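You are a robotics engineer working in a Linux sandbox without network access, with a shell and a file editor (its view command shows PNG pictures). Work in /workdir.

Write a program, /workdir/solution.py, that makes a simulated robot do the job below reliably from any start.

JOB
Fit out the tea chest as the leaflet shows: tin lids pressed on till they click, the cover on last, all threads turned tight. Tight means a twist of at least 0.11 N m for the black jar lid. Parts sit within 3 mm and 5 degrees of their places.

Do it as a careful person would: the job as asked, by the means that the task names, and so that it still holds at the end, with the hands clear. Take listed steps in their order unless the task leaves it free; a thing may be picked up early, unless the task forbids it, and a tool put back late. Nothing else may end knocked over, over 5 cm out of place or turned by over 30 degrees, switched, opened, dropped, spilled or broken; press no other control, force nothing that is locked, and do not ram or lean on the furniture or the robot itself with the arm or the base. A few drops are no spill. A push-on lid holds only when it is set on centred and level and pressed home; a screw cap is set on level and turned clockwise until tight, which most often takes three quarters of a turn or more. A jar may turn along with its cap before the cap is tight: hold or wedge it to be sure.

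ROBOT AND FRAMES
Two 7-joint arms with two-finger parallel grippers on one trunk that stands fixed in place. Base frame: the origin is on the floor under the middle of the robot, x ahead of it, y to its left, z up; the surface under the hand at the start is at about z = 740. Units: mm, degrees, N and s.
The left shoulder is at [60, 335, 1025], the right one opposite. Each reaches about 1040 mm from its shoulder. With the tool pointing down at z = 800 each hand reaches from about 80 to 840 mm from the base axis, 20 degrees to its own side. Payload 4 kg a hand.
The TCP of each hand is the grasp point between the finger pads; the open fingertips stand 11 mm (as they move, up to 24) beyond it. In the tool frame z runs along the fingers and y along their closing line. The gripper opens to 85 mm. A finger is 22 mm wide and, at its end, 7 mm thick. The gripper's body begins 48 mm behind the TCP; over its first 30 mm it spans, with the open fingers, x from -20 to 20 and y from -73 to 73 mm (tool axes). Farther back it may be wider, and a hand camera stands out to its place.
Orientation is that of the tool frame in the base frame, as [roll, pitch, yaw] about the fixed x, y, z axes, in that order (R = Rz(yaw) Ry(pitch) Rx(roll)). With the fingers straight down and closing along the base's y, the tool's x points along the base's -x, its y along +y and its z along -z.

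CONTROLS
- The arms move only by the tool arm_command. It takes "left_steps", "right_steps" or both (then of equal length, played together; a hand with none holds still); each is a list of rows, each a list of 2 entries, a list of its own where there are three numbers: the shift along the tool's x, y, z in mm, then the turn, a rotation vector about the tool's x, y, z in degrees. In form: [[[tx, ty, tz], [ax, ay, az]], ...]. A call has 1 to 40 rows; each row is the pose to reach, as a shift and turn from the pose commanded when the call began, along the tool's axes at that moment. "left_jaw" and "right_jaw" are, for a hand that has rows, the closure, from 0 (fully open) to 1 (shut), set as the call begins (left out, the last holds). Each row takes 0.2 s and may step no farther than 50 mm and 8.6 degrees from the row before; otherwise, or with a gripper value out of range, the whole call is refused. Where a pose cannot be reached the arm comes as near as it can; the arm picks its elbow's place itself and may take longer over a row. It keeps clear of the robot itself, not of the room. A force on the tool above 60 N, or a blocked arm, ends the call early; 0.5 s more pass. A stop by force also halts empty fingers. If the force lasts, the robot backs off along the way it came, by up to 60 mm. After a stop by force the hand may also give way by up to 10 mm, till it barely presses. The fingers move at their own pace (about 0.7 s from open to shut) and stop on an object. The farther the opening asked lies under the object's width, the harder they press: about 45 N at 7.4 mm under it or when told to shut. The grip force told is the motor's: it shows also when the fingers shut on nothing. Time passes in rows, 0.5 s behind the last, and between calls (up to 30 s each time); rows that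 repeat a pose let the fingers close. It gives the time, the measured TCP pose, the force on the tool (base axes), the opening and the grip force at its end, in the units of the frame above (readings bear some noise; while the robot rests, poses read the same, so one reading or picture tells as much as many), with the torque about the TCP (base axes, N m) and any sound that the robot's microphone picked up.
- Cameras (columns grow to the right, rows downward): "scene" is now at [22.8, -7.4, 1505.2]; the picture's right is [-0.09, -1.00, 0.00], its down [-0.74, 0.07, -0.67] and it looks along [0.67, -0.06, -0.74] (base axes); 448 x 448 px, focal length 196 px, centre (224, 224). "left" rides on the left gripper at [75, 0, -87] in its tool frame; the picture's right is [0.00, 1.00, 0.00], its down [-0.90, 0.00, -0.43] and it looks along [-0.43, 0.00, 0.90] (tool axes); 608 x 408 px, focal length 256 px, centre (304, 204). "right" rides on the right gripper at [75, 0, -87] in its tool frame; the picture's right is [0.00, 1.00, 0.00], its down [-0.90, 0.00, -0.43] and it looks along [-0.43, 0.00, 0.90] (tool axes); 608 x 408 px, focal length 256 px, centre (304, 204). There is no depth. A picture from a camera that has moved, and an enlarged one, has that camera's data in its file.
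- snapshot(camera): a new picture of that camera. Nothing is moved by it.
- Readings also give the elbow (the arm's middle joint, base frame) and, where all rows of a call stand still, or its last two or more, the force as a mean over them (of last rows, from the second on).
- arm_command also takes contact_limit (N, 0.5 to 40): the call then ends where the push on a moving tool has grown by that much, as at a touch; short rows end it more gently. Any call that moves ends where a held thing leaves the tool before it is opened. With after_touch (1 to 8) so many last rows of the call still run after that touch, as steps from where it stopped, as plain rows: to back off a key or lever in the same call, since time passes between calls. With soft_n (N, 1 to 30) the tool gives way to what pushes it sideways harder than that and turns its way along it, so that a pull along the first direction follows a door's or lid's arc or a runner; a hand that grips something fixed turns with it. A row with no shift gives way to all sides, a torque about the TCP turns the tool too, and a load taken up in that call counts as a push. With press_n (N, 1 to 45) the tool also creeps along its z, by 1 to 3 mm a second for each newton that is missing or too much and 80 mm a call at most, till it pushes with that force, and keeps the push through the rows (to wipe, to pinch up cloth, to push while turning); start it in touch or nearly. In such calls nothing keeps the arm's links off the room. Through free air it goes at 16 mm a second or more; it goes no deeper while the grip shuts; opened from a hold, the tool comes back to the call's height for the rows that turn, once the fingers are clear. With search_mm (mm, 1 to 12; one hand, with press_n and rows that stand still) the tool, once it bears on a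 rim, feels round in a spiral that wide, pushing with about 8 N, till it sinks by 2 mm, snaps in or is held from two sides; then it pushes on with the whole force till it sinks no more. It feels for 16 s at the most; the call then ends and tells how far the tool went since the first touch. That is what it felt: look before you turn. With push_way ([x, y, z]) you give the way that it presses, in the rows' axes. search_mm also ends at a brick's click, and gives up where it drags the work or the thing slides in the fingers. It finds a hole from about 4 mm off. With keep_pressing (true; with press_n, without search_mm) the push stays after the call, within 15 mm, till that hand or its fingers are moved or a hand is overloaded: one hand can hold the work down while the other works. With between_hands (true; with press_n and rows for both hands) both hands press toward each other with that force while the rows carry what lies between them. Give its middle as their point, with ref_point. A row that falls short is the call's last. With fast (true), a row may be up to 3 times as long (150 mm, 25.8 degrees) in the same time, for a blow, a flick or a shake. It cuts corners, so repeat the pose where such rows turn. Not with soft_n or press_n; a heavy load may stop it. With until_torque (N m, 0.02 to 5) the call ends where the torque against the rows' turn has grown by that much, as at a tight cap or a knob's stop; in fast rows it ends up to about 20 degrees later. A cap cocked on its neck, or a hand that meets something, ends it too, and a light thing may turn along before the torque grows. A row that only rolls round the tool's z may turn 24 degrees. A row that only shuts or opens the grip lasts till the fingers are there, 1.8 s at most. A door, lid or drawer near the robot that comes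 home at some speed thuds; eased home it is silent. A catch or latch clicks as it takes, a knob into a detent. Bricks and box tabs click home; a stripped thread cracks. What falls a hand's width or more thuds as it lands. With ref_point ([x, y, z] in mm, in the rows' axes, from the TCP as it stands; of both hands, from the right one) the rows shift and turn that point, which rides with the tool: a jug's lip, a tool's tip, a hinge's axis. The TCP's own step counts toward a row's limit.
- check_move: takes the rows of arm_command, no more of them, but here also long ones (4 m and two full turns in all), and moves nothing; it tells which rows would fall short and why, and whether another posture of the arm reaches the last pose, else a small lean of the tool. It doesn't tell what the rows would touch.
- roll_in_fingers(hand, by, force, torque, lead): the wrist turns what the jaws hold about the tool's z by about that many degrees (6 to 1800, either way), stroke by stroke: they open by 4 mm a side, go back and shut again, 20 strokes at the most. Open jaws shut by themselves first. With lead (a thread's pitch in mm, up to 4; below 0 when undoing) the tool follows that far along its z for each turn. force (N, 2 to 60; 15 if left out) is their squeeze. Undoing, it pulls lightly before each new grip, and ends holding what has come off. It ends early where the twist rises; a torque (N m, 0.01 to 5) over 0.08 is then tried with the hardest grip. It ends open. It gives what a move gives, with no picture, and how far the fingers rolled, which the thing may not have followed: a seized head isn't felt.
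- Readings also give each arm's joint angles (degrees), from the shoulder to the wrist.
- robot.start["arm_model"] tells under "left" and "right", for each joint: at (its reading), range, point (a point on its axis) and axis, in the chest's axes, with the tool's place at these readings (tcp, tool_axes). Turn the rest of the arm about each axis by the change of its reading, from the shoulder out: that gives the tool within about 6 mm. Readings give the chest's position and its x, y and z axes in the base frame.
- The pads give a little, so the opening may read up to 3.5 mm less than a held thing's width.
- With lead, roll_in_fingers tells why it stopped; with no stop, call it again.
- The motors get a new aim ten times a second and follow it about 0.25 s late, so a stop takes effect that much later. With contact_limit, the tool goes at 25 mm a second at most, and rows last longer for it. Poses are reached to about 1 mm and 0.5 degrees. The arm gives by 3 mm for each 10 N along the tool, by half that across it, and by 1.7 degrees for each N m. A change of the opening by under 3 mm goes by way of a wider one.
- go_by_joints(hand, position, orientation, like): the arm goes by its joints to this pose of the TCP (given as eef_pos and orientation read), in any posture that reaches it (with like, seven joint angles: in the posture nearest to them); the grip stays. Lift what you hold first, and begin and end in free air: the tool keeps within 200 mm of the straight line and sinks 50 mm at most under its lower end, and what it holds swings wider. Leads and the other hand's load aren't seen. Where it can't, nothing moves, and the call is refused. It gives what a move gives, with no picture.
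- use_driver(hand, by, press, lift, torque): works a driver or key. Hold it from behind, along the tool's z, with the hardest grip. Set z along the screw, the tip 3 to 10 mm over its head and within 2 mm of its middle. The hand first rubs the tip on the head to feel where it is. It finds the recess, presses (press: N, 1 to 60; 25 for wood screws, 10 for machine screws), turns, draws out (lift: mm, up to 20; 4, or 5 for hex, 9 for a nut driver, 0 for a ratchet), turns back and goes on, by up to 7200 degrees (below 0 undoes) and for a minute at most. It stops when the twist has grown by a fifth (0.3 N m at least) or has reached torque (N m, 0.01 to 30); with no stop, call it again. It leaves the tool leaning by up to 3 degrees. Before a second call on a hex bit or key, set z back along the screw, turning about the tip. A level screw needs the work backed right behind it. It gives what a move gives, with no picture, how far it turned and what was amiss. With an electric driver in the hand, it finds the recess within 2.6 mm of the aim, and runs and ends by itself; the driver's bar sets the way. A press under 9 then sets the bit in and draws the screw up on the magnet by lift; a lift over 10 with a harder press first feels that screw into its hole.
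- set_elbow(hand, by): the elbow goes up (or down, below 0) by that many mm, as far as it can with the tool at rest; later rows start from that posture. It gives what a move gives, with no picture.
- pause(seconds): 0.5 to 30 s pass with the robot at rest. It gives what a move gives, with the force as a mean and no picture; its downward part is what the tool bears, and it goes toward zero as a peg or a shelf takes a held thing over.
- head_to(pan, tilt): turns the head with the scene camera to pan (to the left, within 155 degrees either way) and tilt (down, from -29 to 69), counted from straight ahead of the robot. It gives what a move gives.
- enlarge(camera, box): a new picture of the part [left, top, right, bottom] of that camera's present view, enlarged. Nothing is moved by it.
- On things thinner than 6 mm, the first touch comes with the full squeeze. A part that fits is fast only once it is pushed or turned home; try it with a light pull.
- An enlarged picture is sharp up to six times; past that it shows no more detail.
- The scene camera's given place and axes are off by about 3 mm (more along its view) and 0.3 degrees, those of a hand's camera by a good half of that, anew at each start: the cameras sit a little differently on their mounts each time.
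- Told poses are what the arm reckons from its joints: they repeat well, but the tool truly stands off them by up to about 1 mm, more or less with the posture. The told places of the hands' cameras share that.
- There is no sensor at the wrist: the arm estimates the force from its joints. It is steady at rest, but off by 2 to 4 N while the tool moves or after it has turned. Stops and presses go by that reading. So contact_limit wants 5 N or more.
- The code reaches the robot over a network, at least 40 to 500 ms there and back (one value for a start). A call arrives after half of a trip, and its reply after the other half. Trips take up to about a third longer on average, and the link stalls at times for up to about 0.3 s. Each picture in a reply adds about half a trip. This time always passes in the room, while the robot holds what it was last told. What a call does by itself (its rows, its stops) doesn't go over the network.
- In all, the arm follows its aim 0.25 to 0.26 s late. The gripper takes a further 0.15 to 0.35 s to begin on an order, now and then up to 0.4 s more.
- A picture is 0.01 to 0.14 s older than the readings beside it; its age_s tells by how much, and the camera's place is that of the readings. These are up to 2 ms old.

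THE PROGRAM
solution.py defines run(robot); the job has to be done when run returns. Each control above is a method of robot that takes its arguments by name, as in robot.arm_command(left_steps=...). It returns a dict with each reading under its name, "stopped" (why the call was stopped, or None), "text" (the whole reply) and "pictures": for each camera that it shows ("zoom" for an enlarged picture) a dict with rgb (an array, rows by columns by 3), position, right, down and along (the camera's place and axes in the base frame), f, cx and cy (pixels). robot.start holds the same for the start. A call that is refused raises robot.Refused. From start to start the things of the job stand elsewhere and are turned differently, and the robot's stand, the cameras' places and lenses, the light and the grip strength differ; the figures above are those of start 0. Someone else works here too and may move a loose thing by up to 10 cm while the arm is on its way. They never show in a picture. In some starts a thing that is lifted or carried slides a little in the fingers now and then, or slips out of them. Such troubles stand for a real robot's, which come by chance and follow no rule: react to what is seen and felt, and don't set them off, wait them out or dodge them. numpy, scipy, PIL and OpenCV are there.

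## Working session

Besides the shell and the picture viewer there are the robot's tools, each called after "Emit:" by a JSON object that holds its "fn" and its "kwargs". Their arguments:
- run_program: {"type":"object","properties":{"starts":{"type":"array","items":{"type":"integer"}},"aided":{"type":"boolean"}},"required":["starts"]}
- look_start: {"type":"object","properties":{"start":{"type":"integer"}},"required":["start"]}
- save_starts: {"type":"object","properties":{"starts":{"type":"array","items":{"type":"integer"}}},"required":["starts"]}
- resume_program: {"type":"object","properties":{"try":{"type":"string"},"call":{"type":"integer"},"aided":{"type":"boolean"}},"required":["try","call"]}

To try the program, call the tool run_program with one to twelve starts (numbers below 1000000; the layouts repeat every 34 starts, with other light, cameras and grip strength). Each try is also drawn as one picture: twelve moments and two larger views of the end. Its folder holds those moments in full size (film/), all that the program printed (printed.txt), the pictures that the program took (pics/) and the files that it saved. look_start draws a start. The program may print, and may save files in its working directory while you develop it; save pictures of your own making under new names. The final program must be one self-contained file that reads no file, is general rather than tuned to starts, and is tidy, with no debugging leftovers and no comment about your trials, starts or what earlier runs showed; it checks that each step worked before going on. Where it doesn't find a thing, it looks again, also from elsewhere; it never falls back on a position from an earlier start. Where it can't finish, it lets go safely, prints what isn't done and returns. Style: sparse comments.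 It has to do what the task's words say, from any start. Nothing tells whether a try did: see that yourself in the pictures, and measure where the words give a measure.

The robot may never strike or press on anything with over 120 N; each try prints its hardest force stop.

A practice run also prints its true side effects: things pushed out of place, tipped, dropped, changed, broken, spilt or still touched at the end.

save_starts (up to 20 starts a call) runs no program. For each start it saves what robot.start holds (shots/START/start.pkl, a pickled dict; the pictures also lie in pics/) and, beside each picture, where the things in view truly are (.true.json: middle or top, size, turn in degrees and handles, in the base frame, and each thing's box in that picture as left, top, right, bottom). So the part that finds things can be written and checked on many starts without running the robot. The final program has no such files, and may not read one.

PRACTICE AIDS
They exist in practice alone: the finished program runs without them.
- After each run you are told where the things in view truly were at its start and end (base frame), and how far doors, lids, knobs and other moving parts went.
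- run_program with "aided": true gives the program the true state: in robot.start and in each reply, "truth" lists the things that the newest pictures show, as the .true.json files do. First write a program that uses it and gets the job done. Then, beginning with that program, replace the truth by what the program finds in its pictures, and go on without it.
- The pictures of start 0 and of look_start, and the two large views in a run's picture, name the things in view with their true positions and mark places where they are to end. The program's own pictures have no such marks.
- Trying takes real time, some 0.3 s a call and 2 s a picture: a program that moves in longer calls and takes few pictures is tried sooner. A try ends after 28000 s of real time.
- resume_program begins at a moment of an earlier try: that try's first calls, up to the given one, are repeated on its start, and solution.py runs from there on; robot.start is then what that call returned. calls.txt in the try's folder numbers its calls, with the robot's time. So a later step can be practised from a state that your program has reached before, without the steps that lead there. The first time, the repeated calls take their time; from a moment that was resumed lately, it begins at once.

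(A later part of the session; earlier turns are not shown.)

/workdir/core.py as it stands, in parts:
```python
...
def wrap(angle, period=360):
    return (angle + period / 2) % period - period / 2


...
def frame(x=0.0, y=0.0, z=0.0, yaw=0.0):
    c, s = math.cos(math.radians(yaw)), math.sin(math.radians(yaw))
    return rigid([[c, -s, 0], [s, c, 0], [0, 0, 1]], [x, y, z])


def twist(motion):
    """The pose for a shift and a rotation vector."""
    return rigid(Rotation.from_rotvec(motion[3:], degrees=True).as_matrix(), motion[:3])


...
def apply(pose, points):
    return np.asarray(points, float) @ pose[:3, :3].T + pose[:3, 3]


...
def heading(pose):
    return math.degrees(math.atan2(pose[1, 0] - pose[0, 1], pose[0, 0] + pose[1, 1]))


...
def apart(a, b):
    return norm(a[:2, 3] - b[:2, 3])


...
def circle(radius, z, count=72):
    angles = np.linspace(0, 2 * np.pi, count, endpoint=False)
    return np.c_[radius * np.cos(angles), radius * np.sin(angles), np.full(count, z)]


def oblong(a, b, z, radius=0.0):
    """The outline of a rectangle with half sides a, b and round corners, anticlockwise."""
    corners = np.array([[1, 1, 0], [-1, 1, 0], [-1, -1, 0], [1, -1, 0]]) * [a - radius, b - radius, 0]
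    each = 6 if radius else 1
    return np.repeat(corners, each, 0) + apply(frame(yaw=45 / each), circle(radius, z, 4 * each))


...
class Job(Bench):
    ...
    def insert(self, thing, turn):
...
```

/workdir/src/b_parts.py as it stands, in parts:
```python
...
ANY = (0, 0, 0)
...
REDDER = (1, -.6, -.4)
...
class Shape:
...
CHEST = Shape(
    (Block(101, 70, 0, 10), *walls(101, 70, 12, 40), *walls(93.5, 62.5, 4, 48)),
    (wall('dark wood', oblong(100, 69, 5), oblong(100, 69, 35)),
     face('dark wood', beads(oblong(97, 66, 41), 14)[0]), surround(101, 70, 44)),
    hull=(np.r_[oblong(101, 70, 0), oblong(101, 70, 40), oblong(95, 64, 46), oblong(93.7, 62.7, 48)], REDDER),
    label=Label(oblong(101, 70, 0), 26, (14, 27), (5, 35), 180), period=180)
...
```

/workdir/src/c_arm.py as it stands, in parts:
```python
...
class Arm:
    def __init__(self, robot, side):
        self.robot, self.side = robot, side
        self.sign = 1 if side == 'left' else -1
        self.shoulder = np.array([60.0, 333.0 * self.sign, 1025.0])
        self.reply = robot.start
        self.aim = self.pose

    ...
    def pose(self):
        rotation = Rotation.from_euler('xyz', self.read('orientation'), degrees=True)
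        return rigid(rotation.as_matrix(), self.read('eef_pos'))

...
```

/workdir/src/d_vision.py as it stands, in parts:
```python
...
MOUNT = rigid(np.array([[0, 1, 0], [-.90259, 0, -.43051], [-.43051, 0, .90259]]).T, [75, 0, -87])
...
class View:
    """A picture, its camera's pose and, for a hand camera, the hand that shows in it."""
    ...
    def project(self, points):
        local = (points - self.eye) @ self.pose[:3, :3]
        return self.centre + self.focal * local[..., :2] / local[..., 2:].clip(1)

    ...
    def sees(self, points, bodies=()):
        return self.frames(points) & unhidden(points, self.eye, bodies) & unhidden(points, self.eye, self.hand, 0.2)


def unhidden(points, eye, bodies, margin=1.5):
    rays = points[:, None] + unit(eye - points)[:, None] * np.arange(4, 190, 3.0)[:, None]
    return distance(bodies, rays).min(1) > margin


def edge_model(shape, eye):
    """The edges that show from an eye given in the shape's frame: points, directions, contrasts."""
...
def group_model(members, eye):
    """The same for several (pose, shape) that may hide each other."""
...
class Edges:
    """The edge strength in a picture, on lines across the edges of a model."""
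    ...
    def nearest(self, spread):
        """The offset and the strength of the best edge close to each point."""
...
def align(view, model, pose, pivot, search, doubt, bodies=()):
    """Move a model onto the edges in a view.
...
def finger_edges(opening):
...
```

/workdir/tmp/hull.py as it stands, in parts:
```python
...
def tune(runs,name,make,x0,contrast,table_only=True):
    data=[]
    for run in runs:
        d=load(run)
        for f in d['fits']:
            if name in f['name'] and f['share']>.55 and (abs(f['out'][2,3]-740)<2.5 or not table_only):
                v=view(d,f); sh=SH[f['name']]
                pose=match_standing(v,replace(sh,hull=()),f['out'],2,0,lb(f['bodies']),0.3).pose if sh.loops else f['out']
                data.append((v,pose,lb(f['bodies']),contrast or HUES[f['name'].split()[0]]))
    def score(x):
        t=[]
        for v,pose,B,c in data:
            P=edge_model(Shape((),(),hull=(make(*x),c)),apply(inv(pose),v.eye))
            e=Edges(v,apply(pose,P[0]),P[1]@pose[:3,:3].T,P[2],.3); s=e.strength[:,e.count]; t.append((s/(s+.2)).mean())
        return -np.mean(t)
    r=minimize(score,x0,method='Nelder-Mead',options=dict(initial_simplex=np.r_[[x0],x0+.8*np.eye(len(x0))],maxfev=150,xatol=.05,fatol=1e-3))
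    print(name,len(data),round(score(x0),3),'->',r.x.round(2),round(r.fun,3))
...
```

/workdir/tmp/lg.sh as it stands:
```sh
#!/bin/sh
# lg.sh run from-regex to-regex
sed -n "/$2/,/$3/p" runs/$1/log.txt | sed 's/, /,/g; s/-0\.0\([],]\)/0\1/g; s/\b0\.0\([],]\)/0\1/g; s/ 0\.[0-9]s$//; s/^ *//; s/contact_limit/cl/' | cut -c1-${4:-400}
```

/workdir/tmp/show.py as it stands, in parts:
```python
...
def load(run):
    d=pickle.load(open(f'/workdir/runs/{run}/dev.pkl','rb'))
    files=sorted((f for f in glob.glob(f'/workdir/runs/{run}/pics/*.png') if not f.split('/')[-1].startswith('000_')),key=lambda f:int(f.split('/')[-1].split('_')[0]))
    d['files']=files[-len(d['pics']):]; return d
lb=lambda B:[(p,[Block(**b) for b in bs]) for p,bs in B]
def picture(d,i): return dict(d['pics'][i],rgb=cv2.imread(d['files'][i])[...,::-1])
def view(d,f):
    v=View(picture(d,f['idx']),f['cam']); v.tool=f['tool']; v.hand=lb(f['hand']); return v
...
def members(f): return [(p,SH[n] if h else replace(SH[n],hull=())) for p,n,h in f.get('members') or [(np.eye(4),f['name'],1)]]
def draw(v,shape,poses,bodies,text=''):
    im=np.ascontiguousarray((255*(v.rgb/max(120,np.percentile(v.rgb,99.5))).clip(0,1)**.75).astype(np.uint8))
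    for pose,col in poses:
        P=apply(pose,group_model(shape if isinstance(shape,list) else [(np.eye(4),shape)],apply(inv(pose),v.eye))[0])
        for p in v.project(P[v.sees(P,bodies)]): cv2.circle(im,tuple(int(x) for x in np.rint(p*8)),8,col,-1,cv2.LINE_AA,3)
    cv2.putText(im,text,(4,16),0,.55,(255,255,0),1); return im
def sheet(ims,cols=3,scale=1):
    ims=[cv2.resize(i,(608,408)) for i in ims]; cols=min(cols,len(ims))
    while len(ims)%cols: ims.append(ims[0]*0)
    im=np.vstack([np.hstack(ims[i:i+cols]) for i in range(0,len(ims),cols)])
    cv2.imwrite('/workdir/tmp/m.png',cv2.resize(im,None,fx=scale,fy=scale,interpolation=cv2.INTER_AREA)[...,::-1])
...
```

```bash
cd /workdir; cat > tmp/sum.sh <<'EOF'
#!/bin/sh
# sum.sh pattern runs...
p=$1; shift
for r in "$@"; do echo "== $r"; grep -E "$p" $r/log.txt | sed 's/, /,/g; s/-0\.0\([],]\)/0\1/g; s/\b0\.0\([],]\)/0\1/g; s/ [0-9]\.[0-9]s$//; s/^ *//; s/  */ /g; s/contact_limit/cl/; s/q \[[-0-9,]*\]//' | cut -c1-${W:-150}; done
EOF
chmod +x tmp/sum.sh; tmp/sum.sh 'TROUBLE|BAD|SLID|DETOUR|REFUSED' runs/012_*
```

```text
== runs/012_start0
fit2 p7 tea chest d [1.2,-2.23,0,0,0,0.44] at [553.0,33.1,740.0] 10.5 share 0.50 n 212 BAD
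TROUBLE the tea chest was not found
fit56 p68 tea chest d [2.48,0.65,0.16,0,0,-4.16] at [551.0,33.1,739.9] -173.8 share 0.36 n 697 BAD
TROUBLE the tea chest was not found
fit59 p78 tea chest d [1.88,-1.4,-0.92,0,0,-3.76] at [551.2,35.2,738.9] -173.4 share 0.33 n 706 BAD
TROUBLE the tea chest was not found
fit62 p92 tea chest d [1.9,-2.62,-0.61,0,0,-3.4] at [551.0,36.4,739.2] -173.0 share 0.33 n 687 BAD
TROUBLE the tea chest was not found
== runs/012_start1
fit2 p7 tea chest d [4.13,5.26,0,0,0,0.3] at [570.4,-75.6,740.0] 85.8 share 0.51 n 238 BAD
TROUBLE the tea chest was not found
fit3 p15 tea chest d [4.37,5.15,0,0,0,0.01] at [570.5,-75.4,740.0] 85.5 share 0.55 n 257 BAD
TROUBLE the tea chest was not found
fit4 p27 tea chest d [3.02,5.73,0,0,0,0.03] at [569.9,-76.7,740.0] 85.5 share 0.51 n 216 BAD
TROUBLE the tea chest was not found
fit5 p39 tea chest d [2.96,5.84,0,0,0,0.03] at [569.7,-76.8,740.0] 85.5 share 0.51 n 215 BAD
TROUBLE the tea chest was not found
== runs/012_start2
SLID [ 1.7 0.1 2.1 0. 11.8 -0. ]
fit11 p13 long divider HELD d [4.8,-0.08,1.77,0.03,0.97,-0.6] at [716.3,45.9,796.6] -90.7 share 0.22 n 163 BAD
SLID [ 0.6 -0. 0.8 0. 12.6 -0. ]
fit14 p15 long divider HELD d [0.61,-0.03,1.25,0,2.5,0.15] at [718.5,50.1,796.3] -89.6 share 0.00 n 121 BAD
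fit15 p15 long divider HELD d [0.09,0.01,0.33,0,-0.23,0.16] at [718.5,55.1,795.5] -89.6 share 0.00 n 236 BAD
fit16 p15 long divider HELD d [2.35,0.01,2.2,0,10.19,-0.25] at [718.5,46.3,797.5] -90.0 share 0.09 n 117 BAD
fit17 p15 long divider HELD d [-2.67,0.04,-3.2,0.01,-2.48,0] at [718.5,62.5,792.9] -89.7 share 0.02 n 309 BAD
fit18 p15 long divider HELD d [3.64,0.01,1.45,0,7.75,-0.17] at [718.5,38.2,798.4] -90.0 share 0.04 n 124 BAD
fit20 p17 long divider HELD d [0.54,0,1.09,0,2.97,0.01] at [716.3,55.6,796.1] -89.7 share 0.00 n 117 BAD
fit21 p17 long divider HELD d [0.05,-0.03,0.23,0,-1.59,-0.63] at [716.3,59.7,795.3] -90.3 share 0.00 n 235 BAD
fit22 p17 long divider HELD d [-2.28,0,1.96,0,8.86,0.07] at [716.4,55.5,797.2] -89.6 share 0.12 n 122 BAD
fit23 p17 long divider HELD d [1.04,0.03,1.52,0.01,-5.01,0.36] at [716.3,62.8,797.2] -89.3 share 0.00 n 311 BAD
fit24 p17 long divider HELD d [3.7,-0.01,1.68,0,8.65,-0.02] at [716.4,43.8,798.5] -89.7 share 0.04 n 124 BAD
fit26 p19 long divider HELD d [0.11,-0.01,0.28,0,2.38,0.11] at [716.0,53.0,794.9] -90.1 share 0.00 n 193 BAD
fit27 p19 long divider HELD d [-0.07,-0.04,-0.53,0,1.66,-0.18] at [716.0,58.6,794.3] -90.4 share 0.00 n 234 BAD
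fit28 p19 long divider HELD d [-4.07,0,0.71,0,9.43,0] at [716.0,54.8,795.6] -90.2 share 0.12 n 123 BAD
fit29 p19 long divider HELD d [-1.94,0.04,-2.8,0.01,-2.72,0.01] at [716.1,64.1,792.8] -90.2 share 0.01 n 316 BAD
fit30 p19 long divider HELD d [-1.6,0.02,-0.09,0,3.63,-0.24] at [715.9,44.1,797.3] -90.4 share 0.07 n 134 BAD
fit32 p21 long divider HELD d [0.35,-0.03,0.68,0,1.83,-0.05] at [717.7,54.9,796.3] -90.2 share 0.00 n 189 BAD
fit33 p21 long divider HELD d [0.02,-0.01,0.27,0,-0.32,-0.08] at [717.7,60.0,796.0] -90.2 share 0.00 n 236 BAD
fit34 p21 long divider HELD d [-0.57,-0.01,0.79,0,3.03,0.32] at [717.7,50.7,797.3] -89.9 share 0.03 n 121 BAD
fit35 p21 long divider HELD d [-1.74,0.03,-2.82,0,-2.23,0.02] at [717.7,66.6,793.9] -90.0 share 0.01 n 316 BAD
fit36 p21 long divider HELD d [0.5,0,0.45,0,1.19,-0.05] at [717.7,43.4,799.4] -90.3 share 0.03 n 130 BAD
TROUBLE the long divider does not go in
fit38 p23 long divider HELD d [-4.72,-0.02,0.6,0,3.47,0.2] at [788.4,275.4,828.9] 63.3 share 0.14 n 113 BAD
fit39 p23 long divider HELD d [-0.51,-0.06,-1.95,-0.01,-3.68,-0.42] at [789.3,277.0,826.4] 62.7 share 0.00 n 283 BAD
fit40 p23 long divider HELD d [-2.25,0.01,0.88,0,4.89,0.04] at [791.8,282.1,829.9] 63.2 share 0.11 n 122 BAD
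fit41 p23 long divider HELD d [-1.63,-0.03,-2.57,0,-1.03,-0.37] at [785.5,269.9,827.0] 62.7 share 0.00 n 309 BAD
fit42 p23 long divider HELD d [-1.66,0.06,-0.92,0.02,-1.18,-0.84] at [795.9,289.8,831.3] 62.3 share 0.14 n 148 BAD
TROUBLE the long divider met something over the table
== runs/012_start3
fit42 p44 drip cup HELD d [5.65,0.09,-0.07,0.01,-5.5,0] at [623.5,486.8,830.5] -0.0 share 0.26 n 248 BAD
fit43 p44 drip cup HELD d [5.13,-0.17,0.47,0,-4.05,0] at [623.7,521.5,834.1] -0.0 share 0.44 n 232 BAD
TROUBLE the right arm did not get through
TROUBLE the blue tin was not found
TROUBLE the blue tin was not found
TROUBLE the blue tin was not found
== runs/012_start5
fit102 p107 yellow lid d [3.27,-0.01,0,0,0,0] at [645.4,-516.5,740.0] -0.0 share 0.54 n 84 BAD
TROUBLE the yellow lid was not found
fit128 p137 red lid HELD d [1.5,-0.03,0.37,0,-4.26,0] at [603.5,25.5,828.0] 0.0 share 0.50 n 84 BAD
fit129 p137 red lid HELD d [-0.07,-0.06,-1.81,0,-0.75,0] at [600.6,28.5,825.8] 0.0 share 0.55 n 82 BAD
SLID [ 0.7 0.1 -1.7 0. 0.5 0. ]
fit133 p141 red lid d [-0.67,-1.4,-0.16,0,0,0] at [632.7,-0.7,799.5] -0.6 share 0.55 n 84 BAD
TROUBLE the red lid was not found
fit142 p157 green lid d [-1.12,-0.28,-0.61,0,0,0] at [633.1,61.0,800.5] -30.5 share 0.55 n 84 BAD
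TROUBLE the green lid was not found
fit143 p165 cover d [1.35,0.24,0,0,0,0.26] at [811.9,264.6,740.0] 54.3 share 0.39 n 251 BAD
TROUBLE the cover was not found
== runs/012_start6
fit2 p7 tea chest d [-7.3,-0.85,0,0,0,0.07] at [594.6,-11.4,740.0] 165.1 share 0.52 n 215 BAD
TROUBLE the tea chest was not found
fit3 p15 tea chest d [-5.78,-1.64,0,0,0,0.04] at [593.3,-10.2,740.0] 165.0 share 0.39 n 216 BAD
TROUBLE the tea chest was not found
fit4 p27 tea chest d [-7.24,-0.45,0,0,0,-0.05] at [594.4,-11.8,740.0] 164.9 share 0.52 n 217 BAD
TROUBLE the tea chest was not found
fit5 p39 tea chest d [-5.95,-0.36,0,0,0,-0.02] at [593.2,-11.5,740.0] 165.0 share 0.48 n 218 BAD
TROUBLE the tea chest was not found
```

```bash
cd /workdir && python3 tmp/show.py 012_start1 2 012_start6 3 012_start0 56 012_start5 143 102 133
```

```text
(no output)
```

View /workdir/tmp/m.png

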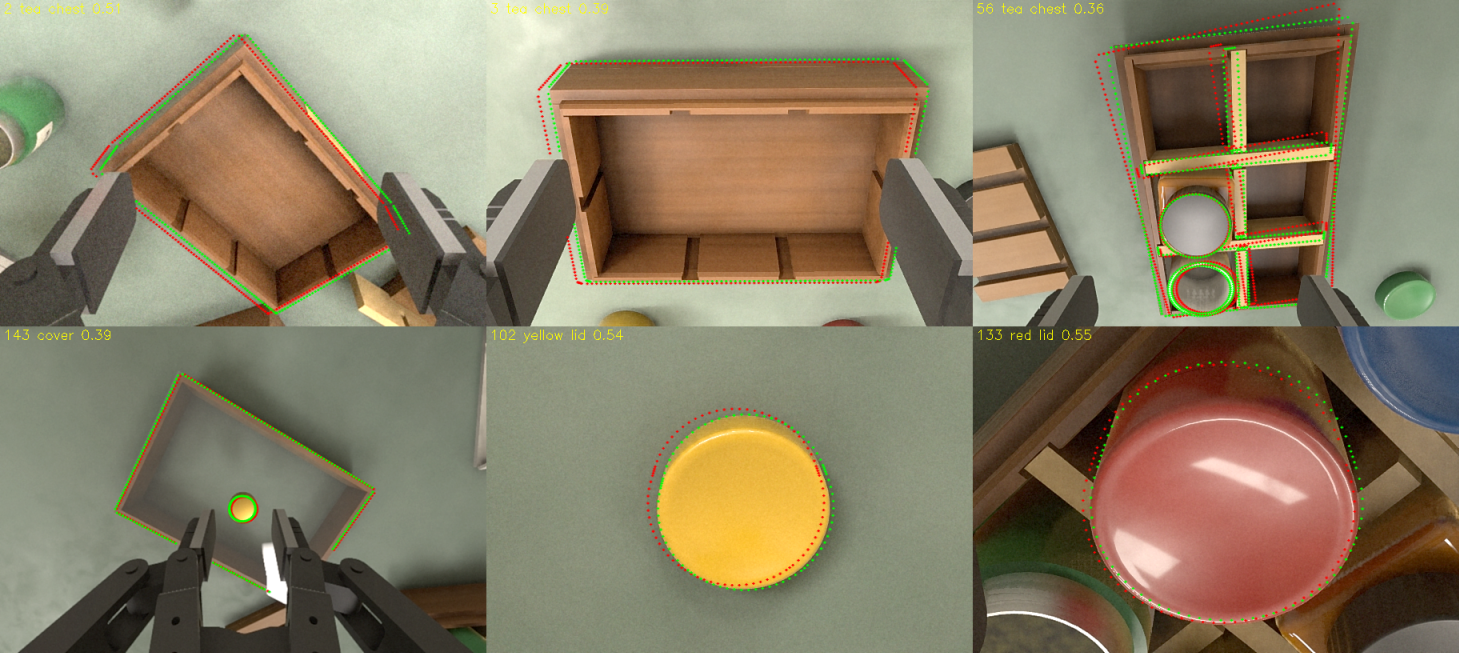

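```bash
cd /workdir && W=110 tmp/sum.sh 'fingers d' runs/012_* runs/011*; cat > tmp/cal.py <<'EOF'
import sys; sys.path.insert(0,'/workdir/tmp')
from show import *
np.set_printoptions(suppress=True,linewidth=200)
for run in sys.argv[1:]:
    d=load(run); print(run,[(round(d['start']['pictures'][h]['f'],1),d['start']['pictures'][h]['cx'],d['start']['pictures'][h]['cy']) for h in('left','right')])
    k=0
    for i,f in enumerate(d['fits']):
        if f['members'] and abs(f['pose'][2,3]-740)<.01 and f['search'][0]>10 and f['name']!='cover':
            v=view(d,f); M=members(f); per=M[0][1].period
            m=align(v,lambda e:group_model(M,e),f['out'],f['out'],np.array([4,4,8,0,0,0]),np.array([9,9,9,0,0,2 if per else 0]),lb(f['bodies']))
            print('  ',i,f['name'],d['pics'][f['idx']]['cam'],round(f['share'],2),'->',m.pose[:3,3].round(1),round(m.share,2)); k+=1
            if k>5: break
EOF
python3 tmp/cal.py 012_start1 012_start6 012_start5
```

```text
== runs/012_start0
fit0 p-1 fingers d [-0.72,0.71,-0.83,0,0,0] at [-0.3,-0.7,-1.1] 0.0 share 0.96 n 72 
fit1 p-1 fingers d [-0.08,1.18,-0.39,0,0,0] at [-0.9,-0.1,-0.9] -0.0 share 0.90 n 72 
== runs/012_start1
fit0 p-1 fingers d [1.04,-0.95,-0.32,0,0,0] at [1.0,1.0,0.1] 0.0 share 0.96 n 72 
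fit1 p-1 fingers d [-1.17,1.2,1.63,0,0,0] at [-1.8,-1.2,1.0] -0.0 share 0.97 n 72 
== runs/012_start2
fit0 p-1 fingers d [0.03,0.14,-1.32,0,0,0] at [0.4,0,-1.3] -0.0 share 0.99 n 72 
fit1 p-1 fingers d [2.08,-0.51,-0.56,0,0,0] at [0.7,2.1,-0.3] -0.0 share 0.99 n 72 
== runs/012_start3
fit0 p-1 fingers d [-0.8,2.02,-0.65,0,0,0] at [-1.5,-0.8,-1.5] 0.0 share 0.90 n 72 
fit1 p-1 fingers d [1.58,-1.81,-0.88,0,0,0] at [2.0,1.6,0] -0.0 share 0.99 n 72 
== runs/012_start5
fit0 p-1 fingers d [0.38,-0.01,-0.56,0,0,0] at [0.3,0.4,-0.5] -0.0 share 0.97 n 72 
fit1 p-1 fingers d [1.23,1.43,-1.99,0,0,0] at [-0.4,1.2,-2.4] 0.0 share 0.96 n 72 
== runs/012_start6
fit0 p-1 fingers d [0.22,0.1,2.24,0,0,0] at [-1.1,0.2,2.0] -0.0 share 0.94 n 72 
fit1 p-1 fingers d [0.37,1.51,0.98,0,0,0] at [-1.8,0.4,0.2] -0.0 share 0.96 n 72 
== runs/011_start4
fit0 p-1 fingers d [-1.55,0.94,0.3,0,0,0] at [-1.0,-1.6,-0.1] 0.0 share 0.97 n 72 
fit1 p-1 fingers d [-0.3,-0.89,3.73,0,0,0] at [-0.8,-0.3,3.8] -0.0 share 0.99 n 72 
012_start1 [(256.1, 304.0, 204.0), (256.1, 304.0, 204.0)]
   2 tea chest left 0.51 -> [570.7 -75.2 738. ] 0.8
   3 tea chest right 0.55 -> [570.2 -74.8 737.9] 0.89
   4 tea chest right 0.51 -> [569.4 -76.2 738.5] 0.94
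   5 tea chest right 0.51 -> [569.3 -76.2 738.5] 0.94
012_start6 [(256.1, 304.0, 204.0), (256.1, 304.0, 204.0)]
   2 tea chest left 0.52 -> [593.8 -10.1 737.5] 0.73
   3 tea chest left 0.39 -> [592.7 -12.9 737.6] 0.75
   4 tea chest right 0.52 -> [593.7 -10.6 737.8] 0.73
   5 tea chest right 0.48 -> [593.5 -10.7 737.7] 0.74
012_start5 [(256.1, 304.0, 204.0), (256.1, 304.0, 204.0)]
   2 tea chest right 0.74 -> [599.3   0.6 739.4] 0.79
   27 honey jar left 0.89 -> [774.5  66.5 739.4] 0.89
   28 honey jar left 0.85 -> [775.1  66.8 739.1] 0.77
   36 drip cup left 0.98 -> [616.8 454.8 740.3] 0.98
   44 black jar lid right 0.77 -> [ 501.2 -483.2  737.4] 1.0
   57 strainer left 0.98 -> [508.8 424.4 739.9] 0.97
```

```bash
cd /workdir && cat > tmp/ba.py <<'EOF'
import sys; sys.path.insert(0,'/workdir/tmp')
from show import *
from scipy.optimize import least_squares
np.set_printoptions(suppress=True,linewidth=200)
def obs(v,P,pose):
    e=Edges(v,apply(pose,P[0]),P[1]@pose[:3,:3].T,P[2],1.5); off,s=e.nearest(1.0); ok=s>.08
    return P[0][ok],(e.pixels+e.normals*(off*e.scale)[:,None]-v.centre)[ok]/v.focal,e.normals[ok]
for run in sys.argv[1:]:
    d=load(run); data={'left':[],'right':[]}
    for h in data:
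        v=View(d['start']['pictures'][h],MOUNT); P=finger_edges(85.2)
        data[h].append((None,np.eye(4),np.eye(4),*obs(v,P,d['fits'][h=='right']['out'])))
    for i,f in enumerate(d['fits']):
        if f['members'] and len(f['members'])==1 and abs(f['pose'][2,3]-740-SH[f['name']].foot)<3 and f['search'][0]>4 and f['name']!='cover':
            v=view(d,f); M=members(f); per=M[0][1].period
            m=align(v,lambda e:group_model(M,e),f['out'],f['out'],np.array([3,3,6,0,0,0]),np.array([9,9,9,0,0,2 if per else 0]),lb(f['bodies']))
            if m.share<.65: continue
            P=group_model(M,apply(inv(m.pose),v.eye)); P=P[:,v.sees(apply(m.pose,P[0]),lb(f['bodies']))]
            p=m.pose.copy(); p[2,3]=740+SH[f['name']].foot
            data[d['pics'][f['idx']]['cam']].append((f['name'],f['tool'],p,*obs(v,P,m.pose)))
    for h,D in data.items():
        keys=[];idx=[]
        for n,t,p,*_ in D[1:]:
            k=next((j for j,(a,b) in enumerate(keys) if a==n and apart(b,p)<4),None)
            if k is None: keys.append((n,p)); k=len(keys)-1
            idx.append(k)
        for free in ([1,1,1,0,0,0,0,0],[1,1,1,1,1,1,1,0],[1,1,1,1,1,1,1,1]):
            def res(x):
                c=x[:8]*free; cam=MOUNT@twist(c[:6]); r=[x[:8]*[.01,.01,.01,.1,.1,.1,.01,.01],x[8:]*.001]
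                for j,(n,t,p,P,uv,N) in enumerate(D):
                    if n:
                        q=x[8+3*idx[j-1]:][:3]; p0=keys[idx[j-1]][1]
                        p=p0@frame(q[0],q[1],0,q[2]+(round(wrap(heading(p)-heading(p0))/90)*90 if SH[n].period else heading(p)-heading(p0)-q[2]))
                    L=apply(inv(t@cam)@p,P); u=L[:,:2]/L[:,2:]; u=u*(1+c[6]/100+c[7]/100*(u**2).sum(1,keepdims=True))
                    r.append(((u-uv)*N).sum(1)*256)
                return np.concatenate(r)
            s=least_squares(res,np.zeros(8+3*len(keys)),loss='cauchy',f_scale=.5,max_nfev=30)
            print(run,h,len(D),(s.x[:8]*free).round(2),'cost',round(s.cost,1),'med',np.median(abs(s.fun)).round(3))
EOF
python3 tmp/ba.py 012_start5 012_start3 012_start0 012_start6
```

```text
012_start5 left 20 [-0.38 -0.08  0.54  0.    0.   -0.   -0.    0.  ] cost 201.2 med 0.256
012_start5 left 20 [ 0.36 -0.04  1.39 -0.02 -0.25  0.24 -0.56  0.  ] cost 183.1 med 0.239
012_start5 left 20 [ 0.35 -0.04  1.18 -0.01 -0.24  0.23 -0.55  0.79] cost 181.8 med 0.241
012_start5 right 20 [-1.35 -1.48  1.13  0.   -0.   -0.   -0.    0.  ] cost 184.6 med 0.27
012_start5 right 20 [-1.06 -1.76  1.63 -0.07 -0.09  0.12 -0.36 -0.  ] cost 179.1 med 0.288
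012_start5 right 20 [-0.98 -1.87  1.71 -0.11 -0.11  0.12 -0.77  2.91] cost 173.8 med 0.292
012_start3 left 16 [ 0.5  -2.7  -0.14 -0.   -0.   -0.   -0.   -0.  ] cost 193.9 med 0.286
012_start3 left 16 [ 0.08 -1.9   0.74  0.11  0.2  -0.29 -0.46  0.  ] cost 178.2 med 0.268
012_start3 left 16 [ 0.02 -1.98  0.49  0.08  0.24 -0.31 -0.53  1.35] cost 173.0 med 0.267
012_start3 right 9 [-1.72  2.53 -0.8   0.    0.   -0.    0.    0.  ] cost 111.5 med 0.328
012_start3 right 9 [-1.3   1.44  0.69 -0.36 -0.14 -0.18 -0.99 -0.  ] cost 90.4 med 0.251
012_start3 right 9 [-1.35  1.42 -0.3  -0.36 -0.13 -0.11 -0.67  4.5 ] cost 88.7 med 0.25
012_start0 left 11 [ 0.68 -0.57  0.58  0.    0.   -0.   -0.    0.  ] cost 81.2 med 0.232
012_start0 left 11 [ 1.02 -1.23  1.07 -0.11 -0.08  0.39 -0.42 -0.  ] cost 70.3 med 0.205
012_start0 left 11 [ 0.96 -1.17  1.08 -0.1  -0.06  0.34 -0.43  0.04] cost 70.3 med 0.207
012_start0 right 7 [ 0.06 -1.01 -0.01 -0.    0.   -0.    0.   -0.  ] cost 61.5 med 0.286
012_start0 right 7 [-0.2  -1.39  1.11 -0.1   0.14  0.02 -0.69 -0.  ] cost 50.1 med 0.217
012_start0 right 7 [-0.2  -1.38  1.1  -0.09  0.14  0.02 -0.66 -0.11] cost 50.1 med 0.216
012_start6 left 3 [-0.02 -0.03 -3.69 -0.   -0.   -0.   -0.   -0.  ] cost 32.0 med 0.292
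012_start6 left 3 [-0.38 -0.31 -0.52 -0.03  0.07 -0.02 -1.31  0.  ] cost 16.8 med 0.184
012_start6 left 3 [-0.38 -0.27 -0.53 -0.02  0.07 -0.02 -1.22 -0.46] cost 16.7 med 0.188
012_start6 right 3 [-0.41 -1.04 -2.24  0.    0.   -0.   -0.   -0.  ] cost 27.8 med 0.246
012_start6 right 3 [-0.21 -2.6  -0.36 -0.56 -0.05  0.07 -0.24  0.  ] cost 14.4 med 0.117
012_start6 right 3 [-0.22 -2.54 -0.32 -0.54 -0.05  0.07 -0.2  -0.39] cost 14.4 med 0.118
```

```bash
cd /workdir && tmp/lg.sh 012_start2 'PLAN long' 'fit13' 150 | sed 's/q \[[-0-9,]*\]//' | tail -16; tmp/lg.sh 012_start3 'PLAN drip' 'RESULT' 150 | sed 's/q \[[-0-9,]*\]//' | tail -18;  tmp/lg.sh 012_start3 'PLAN blue tin' 'not found' 350 | sed 's/q \[[-0-9,]*\]//' | tail -n +6 | grep -v FOUND
```

```text
fit8 p10 tea chest d [-2.63,-1.24,-0.69,0,0,0.02] at [717.0,49.7,739.3] -89.9 share 0.93 n 152 
#21 t48.7 l  10  [716.8,56.5,837.2] F [0.4,-0.4,0.2] w 7.9 29.1 
#22 t52.1 l  19 {'cl': 8} [717.4,55.3,813.3] F [-0.8,-2.2,0.7] w 7.9 29.0  TOUCH
LOWERED 18.1 [ 1.   0.6 18.1  0.3 -0.  -0.2]
#23 t53.8 l  5  [717.4,56.3,840.2] F [-0.4,-1.7,-1.8] w 7.9 28.5 
fit9 p11 long divider HELD d [1.68,0.05,2.07,0.02,11.79,-0.03] at [717.6,54.4,797.1] -90.1 share 0.86 n 254 
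SLID [ 1.7  0.1  2.1  0.  11.8 -0. ]
fit10 p12 tea chest d [-0.18,0.11,-0.48,0,0,-0.03] at [717.1,49.9,738.8] -90.0 share 1.00 n 134 
#26 t57.1 l  9  [717.3,61.5,832.8] F [-0.3,-2.9,-0.2] w 7.9 28.2 
#27 t60.5 l  19 {'cl': 8} [716.5,59.3,810.2] F [0.4,-0.8,-0.1] w 7.9 29.0  TOUCH
LOWERED 19.3 [ 1.5 -0.7 19.3 -0.1 -0.2 -0.2]
#28 t62.2 l  5  [716.5,61.2,837.5] F [0.6,0.7,-1.7] w 7.9 28.7 
fit11 p13 long divider HELD d [4.8,-0.08,1.77,0.03,0.97,-0.6] at [716.3,45.9,796.6] -90.7 share 0.22 n 163 BAD
fit12 p13 long divider HELD d [0.62,-0.01,0.78,0.02,0.58,-0.01] at [716.5,55.9,795.8] -90.1 share 0.91 n 243 
SLID [ 0.6 -0.   0.8  0.  12.6 -0. ]
fit13 p14 tea chest d [0.85,-0.05,0.37,0,0,-0.05] at [717.0,49.0,739.2] -90.0 share 0.95 n 155 
#97 t159.7 l  8  [623.4,495.3,889.6] F [-0.6,-2.0,-0.8] w 49.6 18.3 
fit39 p44 drip cup HELD d [0.16,0.1,-0.23,-0.05,-0.28,0] at [623.5,495.7,828.1] -0.0 share 0.78 n 248 
fit40 p44 drip cup HELD d [2.58,-0.03,-1.47,-0.01,-8.79,0] at [623.6,495.4,826.9] -0.0 share 0.60 n 248 
fit41 p44 drip cup HELD d [0.65,0.07,-0.84,-0.03,11.07,0] at [623.6,496.7,827.5] -0.0 share 0.77 n 248 
fit42 p44 drip cup HELD d [5.65,0.09,-0.07,0.01,-5.5,0] at [623.5,486.8,830.5] -0.0 share 0.26 n 248 BAD
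fit43 p44 drip cup HELD d [5.13,-0.17,0.47,0,-4.05,0] at [623.7,521.5,834.1] -0.0 share 0.44 n 232 BAD
#99 t164.5 l  18  [661.7,0.8,886.2] F [1.3,-2.3,-0.6] w 49.6 18.0 
fit44 p45 drip cup HELD d [-0.13,-0.01,0.22,-0.03,-0.05,0] at [662.6,1.5,825.5] -2.9 share 0.80 n 248 
fit45 p46 tea chest d [-0.99,0.36,-0.32,0,0,-0.08] at [697.4,62.4,739.1] -93.2 share 0.69 n 331 
#102 t167.6 l  9  [664.0,1.7,852.2] F [1.3,-0.9,-0.2] w 49.6 18.4 
#103 t172.1 l  18 {'cl': 8} [664.0,1.7,810.4] F [-0.6,0.3,-0.8] w 49.6 17.9  TOUCH
LOWERED 0.5 [ 1.1 -0.5  0.5 -0.2 -0.  -0.2]
#104 t173.6 l  1 {'jaw': 0.34} [664.0,1.7,810.3] F [-0.4,-0.1,-1.1] w 56.0 0.0 
#105 t175.4 l  5  [664.5,1.9,840.1] F [-1.1,-0.5,-1.7] w 56.0 0.0 
#106 t177.3 l  6 {'jaw': 0.0} [664.3,1.8,875.1] F [-1.4,-0.4,-2.1] w 85.2 0.2 
fit46 p47 tea chest d [0.52,-0.43,0.4,0,0,0.12] at [697.0,61.9,739.5] -93.1 share 0.73 n 684 
fit47 p48 drip cup d [0.48,0.41,0.46,0,0,0] at [664.3,1.5,750.0] -3.3 share 0.98 n 144 
RESULT drip cup [ 0.   1.6  0.5  0.  -0.  89.8]
fit81 p82 blue tin d [-0.09,-0.39,-0.6,0,0,0] at [853.0,-100.5,739.4] -55.5 share 0.88 n 154 
#193 t355.2 r  1  [845.8,-103.2,802.5] F [0.5,0,-0.2] w 64.0 0.0 
#194 t356.6 r  1 {'jaw': 0.53} [845.7,-103.3,802.3] F [0.5,-0.4,-0.4] w 50.0 17.8 
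fit82 p83 blue tin d [0.48,0.05,-0.23,0,0,0] at [853.4,-100.8,739.2] -55.5 share 0.90 n 154 
#196 t359.2 r  8  [844.6,-103.4,886.3] F [-0.8,-0.2,0.8] w 40.0 0.0  stopped in row 8 (right hand): the held thing left the tool; the commanded pose is now the measured one
TROUBLE the right arm did not get through
#197 t360.5 r  1 {'jaw': 0.39} [844.7,-103.5,886.8] F [-1.0,-0.1,0.3] w 52.0 0.0 
#198 t361.3 r  1  [844.7,-103.4,886.7] F [-1.1,0.1,0.3] w 52.0 0.1 
#199 t367.2 r  23 {'jaw': 0.0} [330.2,-479.6,1089.3] F [0.3,0.3,-1.8] w 84.8 0.0 
TROUBLE the blue tin was not found
```

```bash
cd /workdir && python3 tmp/show.py 012_start2 7 8 10 12 012_start3 41 42
```

```text
(no output)
```

View /workdir/tmp/m.png

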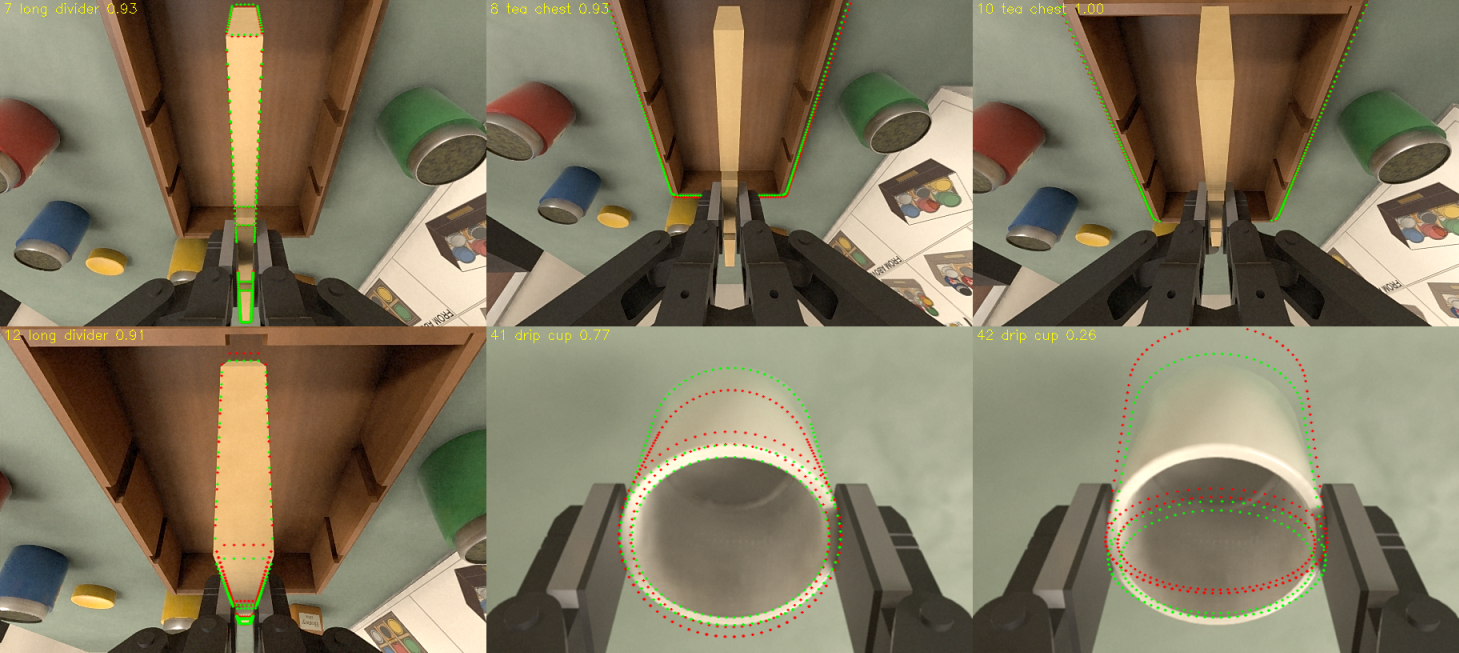

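```bash
cd /workdir && W=120 tmp/sum.sh 'fit[2-8] ' runs/012_start2;  tmp/sum.sh 'PLAN blue' runs/012_start3; cat > tmp/z.py <<'EOF'
import sys; sys.path.insert(0,'/workdir/tmp')
from show import *
d=load('012_start2'); f=d['fits'][8]; v=view(d,f)
im=draw(v,members(f),[],[])
a=cv2.resize(im[190:292,220:372],None,fx=4,fy=4,interpolation=cv2.INTER_CUBIC)
for pose,col in((f['pose'],(255,0,0)),(f['out'],(0,255,0))):
    P=apply(pose,edge_model(CHEST,apply(inv(pose),v.eye))[0])
    for p in v.project(P): cv2.circle(a,tuple(int(x) for x in (p+.5-[220,190])*4),1,col,-1)
b=picture(d,f['idx']-1)['rgb']; b=cv2.resize(b[210:346,200:403],None,fx=3,fy=3,interpolation=cv2.INTER_CUBIC)
d=load('012_start3'); f=d['fits'][82]
c=draw(view(d,f),members(f),[],[])
k=[i for i,p in enumerate(d['pics']) if p['cam']=='right' and i>f['idx']]
sheet([a,b,c,picture(d,k[0])['rgb']],2,1)
EOF
python3 tmp/z.py
```

```text
== runs/012_start2
fit2 p4 tea chest d [-2.43,3.81,0,0,0,0.04] at [718.2,47.1,740.0] 90.0 share 0.57 n 209 
fit3 p5 long divider d [-6.04,3.17,0,0,0,0.42] at [791.3,281.5,748.0] 62.2 share 0.98 n 244 
fit4 p6 long divider d [-0.13,0,0.02,0,0,-0.02] at [791.3,281.4,748.0] 62.2 share 0.92 n 290 
fit5 p7 long divider d [0.14,-0.5,0.03,0,0,0.59] at [791.8,281.3,748.0] 62.8 share 0.90 n 264 
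fit6 p8 long divider HELD d [-0.08,0.01,0.12,0.03,0,0] at [792.1,281.6,828.0] 62.8 share 0.89 n 256 
fit7 p9 long divider HELD d [-0.39,0.02,0.17,0.02,0.09,-0.04] at [718.0,47.6,828.0] -90.0 share 0.93 n 256 
fit8 p10 tea chest d [-2.63,-1.24,-0.69,0,0,0.02] at [717.0,49.7,739.3] -89.9 share 0.93 n 152 
== runs/012_start3
PLAN blue tin 35.6 right 25
```

View /workdir/tmp/m.png

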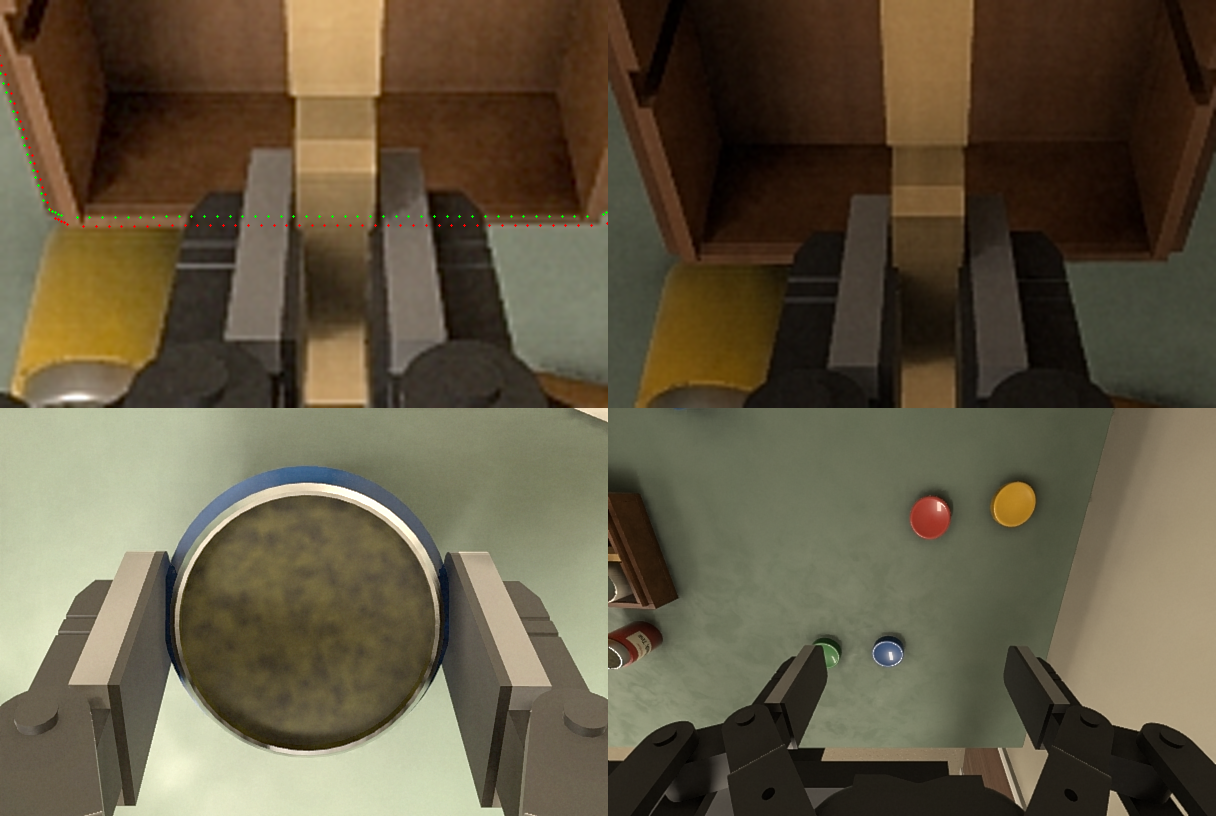

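```bash
cd /workdir && cat > tmp/h3.py <<'EOF'
from show import *
from scipy.optimize import minimize
np.set_printoptions(suppress=True,linewidth=200)
data=[]
for run in ['011_start4']+[f'012_start{k}' for k in (0,1,2,3,5,6)]:
    d=load(run); k=0
    for f in d['fits']:
        if f['name']=='tea chest' and k<2:
            v=view(d,f); M=[(np.eye(4),CHEST)]; k+=1
            m=align(v,lambda e:group_model(M,e),f['out'],f['out'],np.array([2,2,4,0,0,0]),np.array([9,9,9,0,0,2]),lb(f['bodies']))
            if m.count>190: data.append((v,m.pose,lb(f['bodies'])))
print(len(data))
def score(sh):
    t=[]
    for v,pose,B in data:
        eye=apply(inv(pose),v.eye); P=edge_model(sh,eye); P=P[:,unhidden(P[0],eye,[(np.eye(4),CHEST.blocks)],-2)&v.sees(apply(pose,P[0]),B)]
        e=Edges(v,apply(pose,P[0]),P[1]@pose[:3,:3].T,P[2],.3); s=e.strength[:,e.count]; t.append((s/(s+.12)).mean())
    return np.mean(t)
def tune(name,make,x0):
    x0=np.array(x0,float); r=minimize(lambda x:-score(make(*x)),x0,method='Nelder-Mead',options=dict(initial_simplex=np.r_[[x0],x0+.8*np.eye(len(x0))],maxfev=70,xatol=.1,fatol=1e-3))
    print(name,round(score(make(*x0)),3),'->',r.x.round(2),round(-r.fun,3))
L=lambda *l:Shape((),(),loops=tuple((a,ANY) for a in l))
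tune('inner top',lambda a,z:L(oblong(89+a,58+a,z)),[0,47.5])
tune('inner top',lambda a,z:L(oblong(89+a,58+a,z)),[0,45.5])
tune('floor',lambda a,z:L(oblong(89+a,58+a,z)),[0,10])
tune('shoulder',lambda a,z:L(oblong(101+a,70+a,z)),[0,40])
tune('slot',lambda w:L(*[np.array([[x-w,y,10],[x+w,y,10],[x+w,y,46],[x-w,y,46]]) for x in(-31,31) for y in(-58,58)]),[4.6])
tune('hull',lambda a,b,z,c:Shape((),(),hull=(np.r_[oblong(101+a,70+a,0),oblong(101+a,70+a,40),oblong(95+b,64+b,z),oblong(93.7+c,62.7+c,48)],REDDER)),[0,0,46,0])
ims=[]
for v,pose,B in data[:12:3]:
    p=v.project(apply(pose,oblong(70,50,45))); c=p[p[:,1].argmin()].clip([100,67],[500,340]).astype(int)
    ims.append(cv2.resize(draw(v,CHEST,[],[])[c[1]-67:c[1]+67,c[0]-100:c[0]+100],None,fx=3,fy=3,interpolation=cv2.INTER_CUBIC))
sheet(ims,2,.9)
EOF
cd tmp && python3 h3.py
```

```text
10
inner top 0.421 -> [ 1.27 47.54] 0.68
inner top 0.57 -> [ 0.09 44.77] 0.607
floor 0.571 -> [0.85 8.73] 0.593
shoulder 0.517 -> [ 0.61 39.96] 0.565
slot 0.585 -> [4.4] 0.589
hull 0.63 -> [ 0.17 -0.29 46.45 -0.18] 0.633
```

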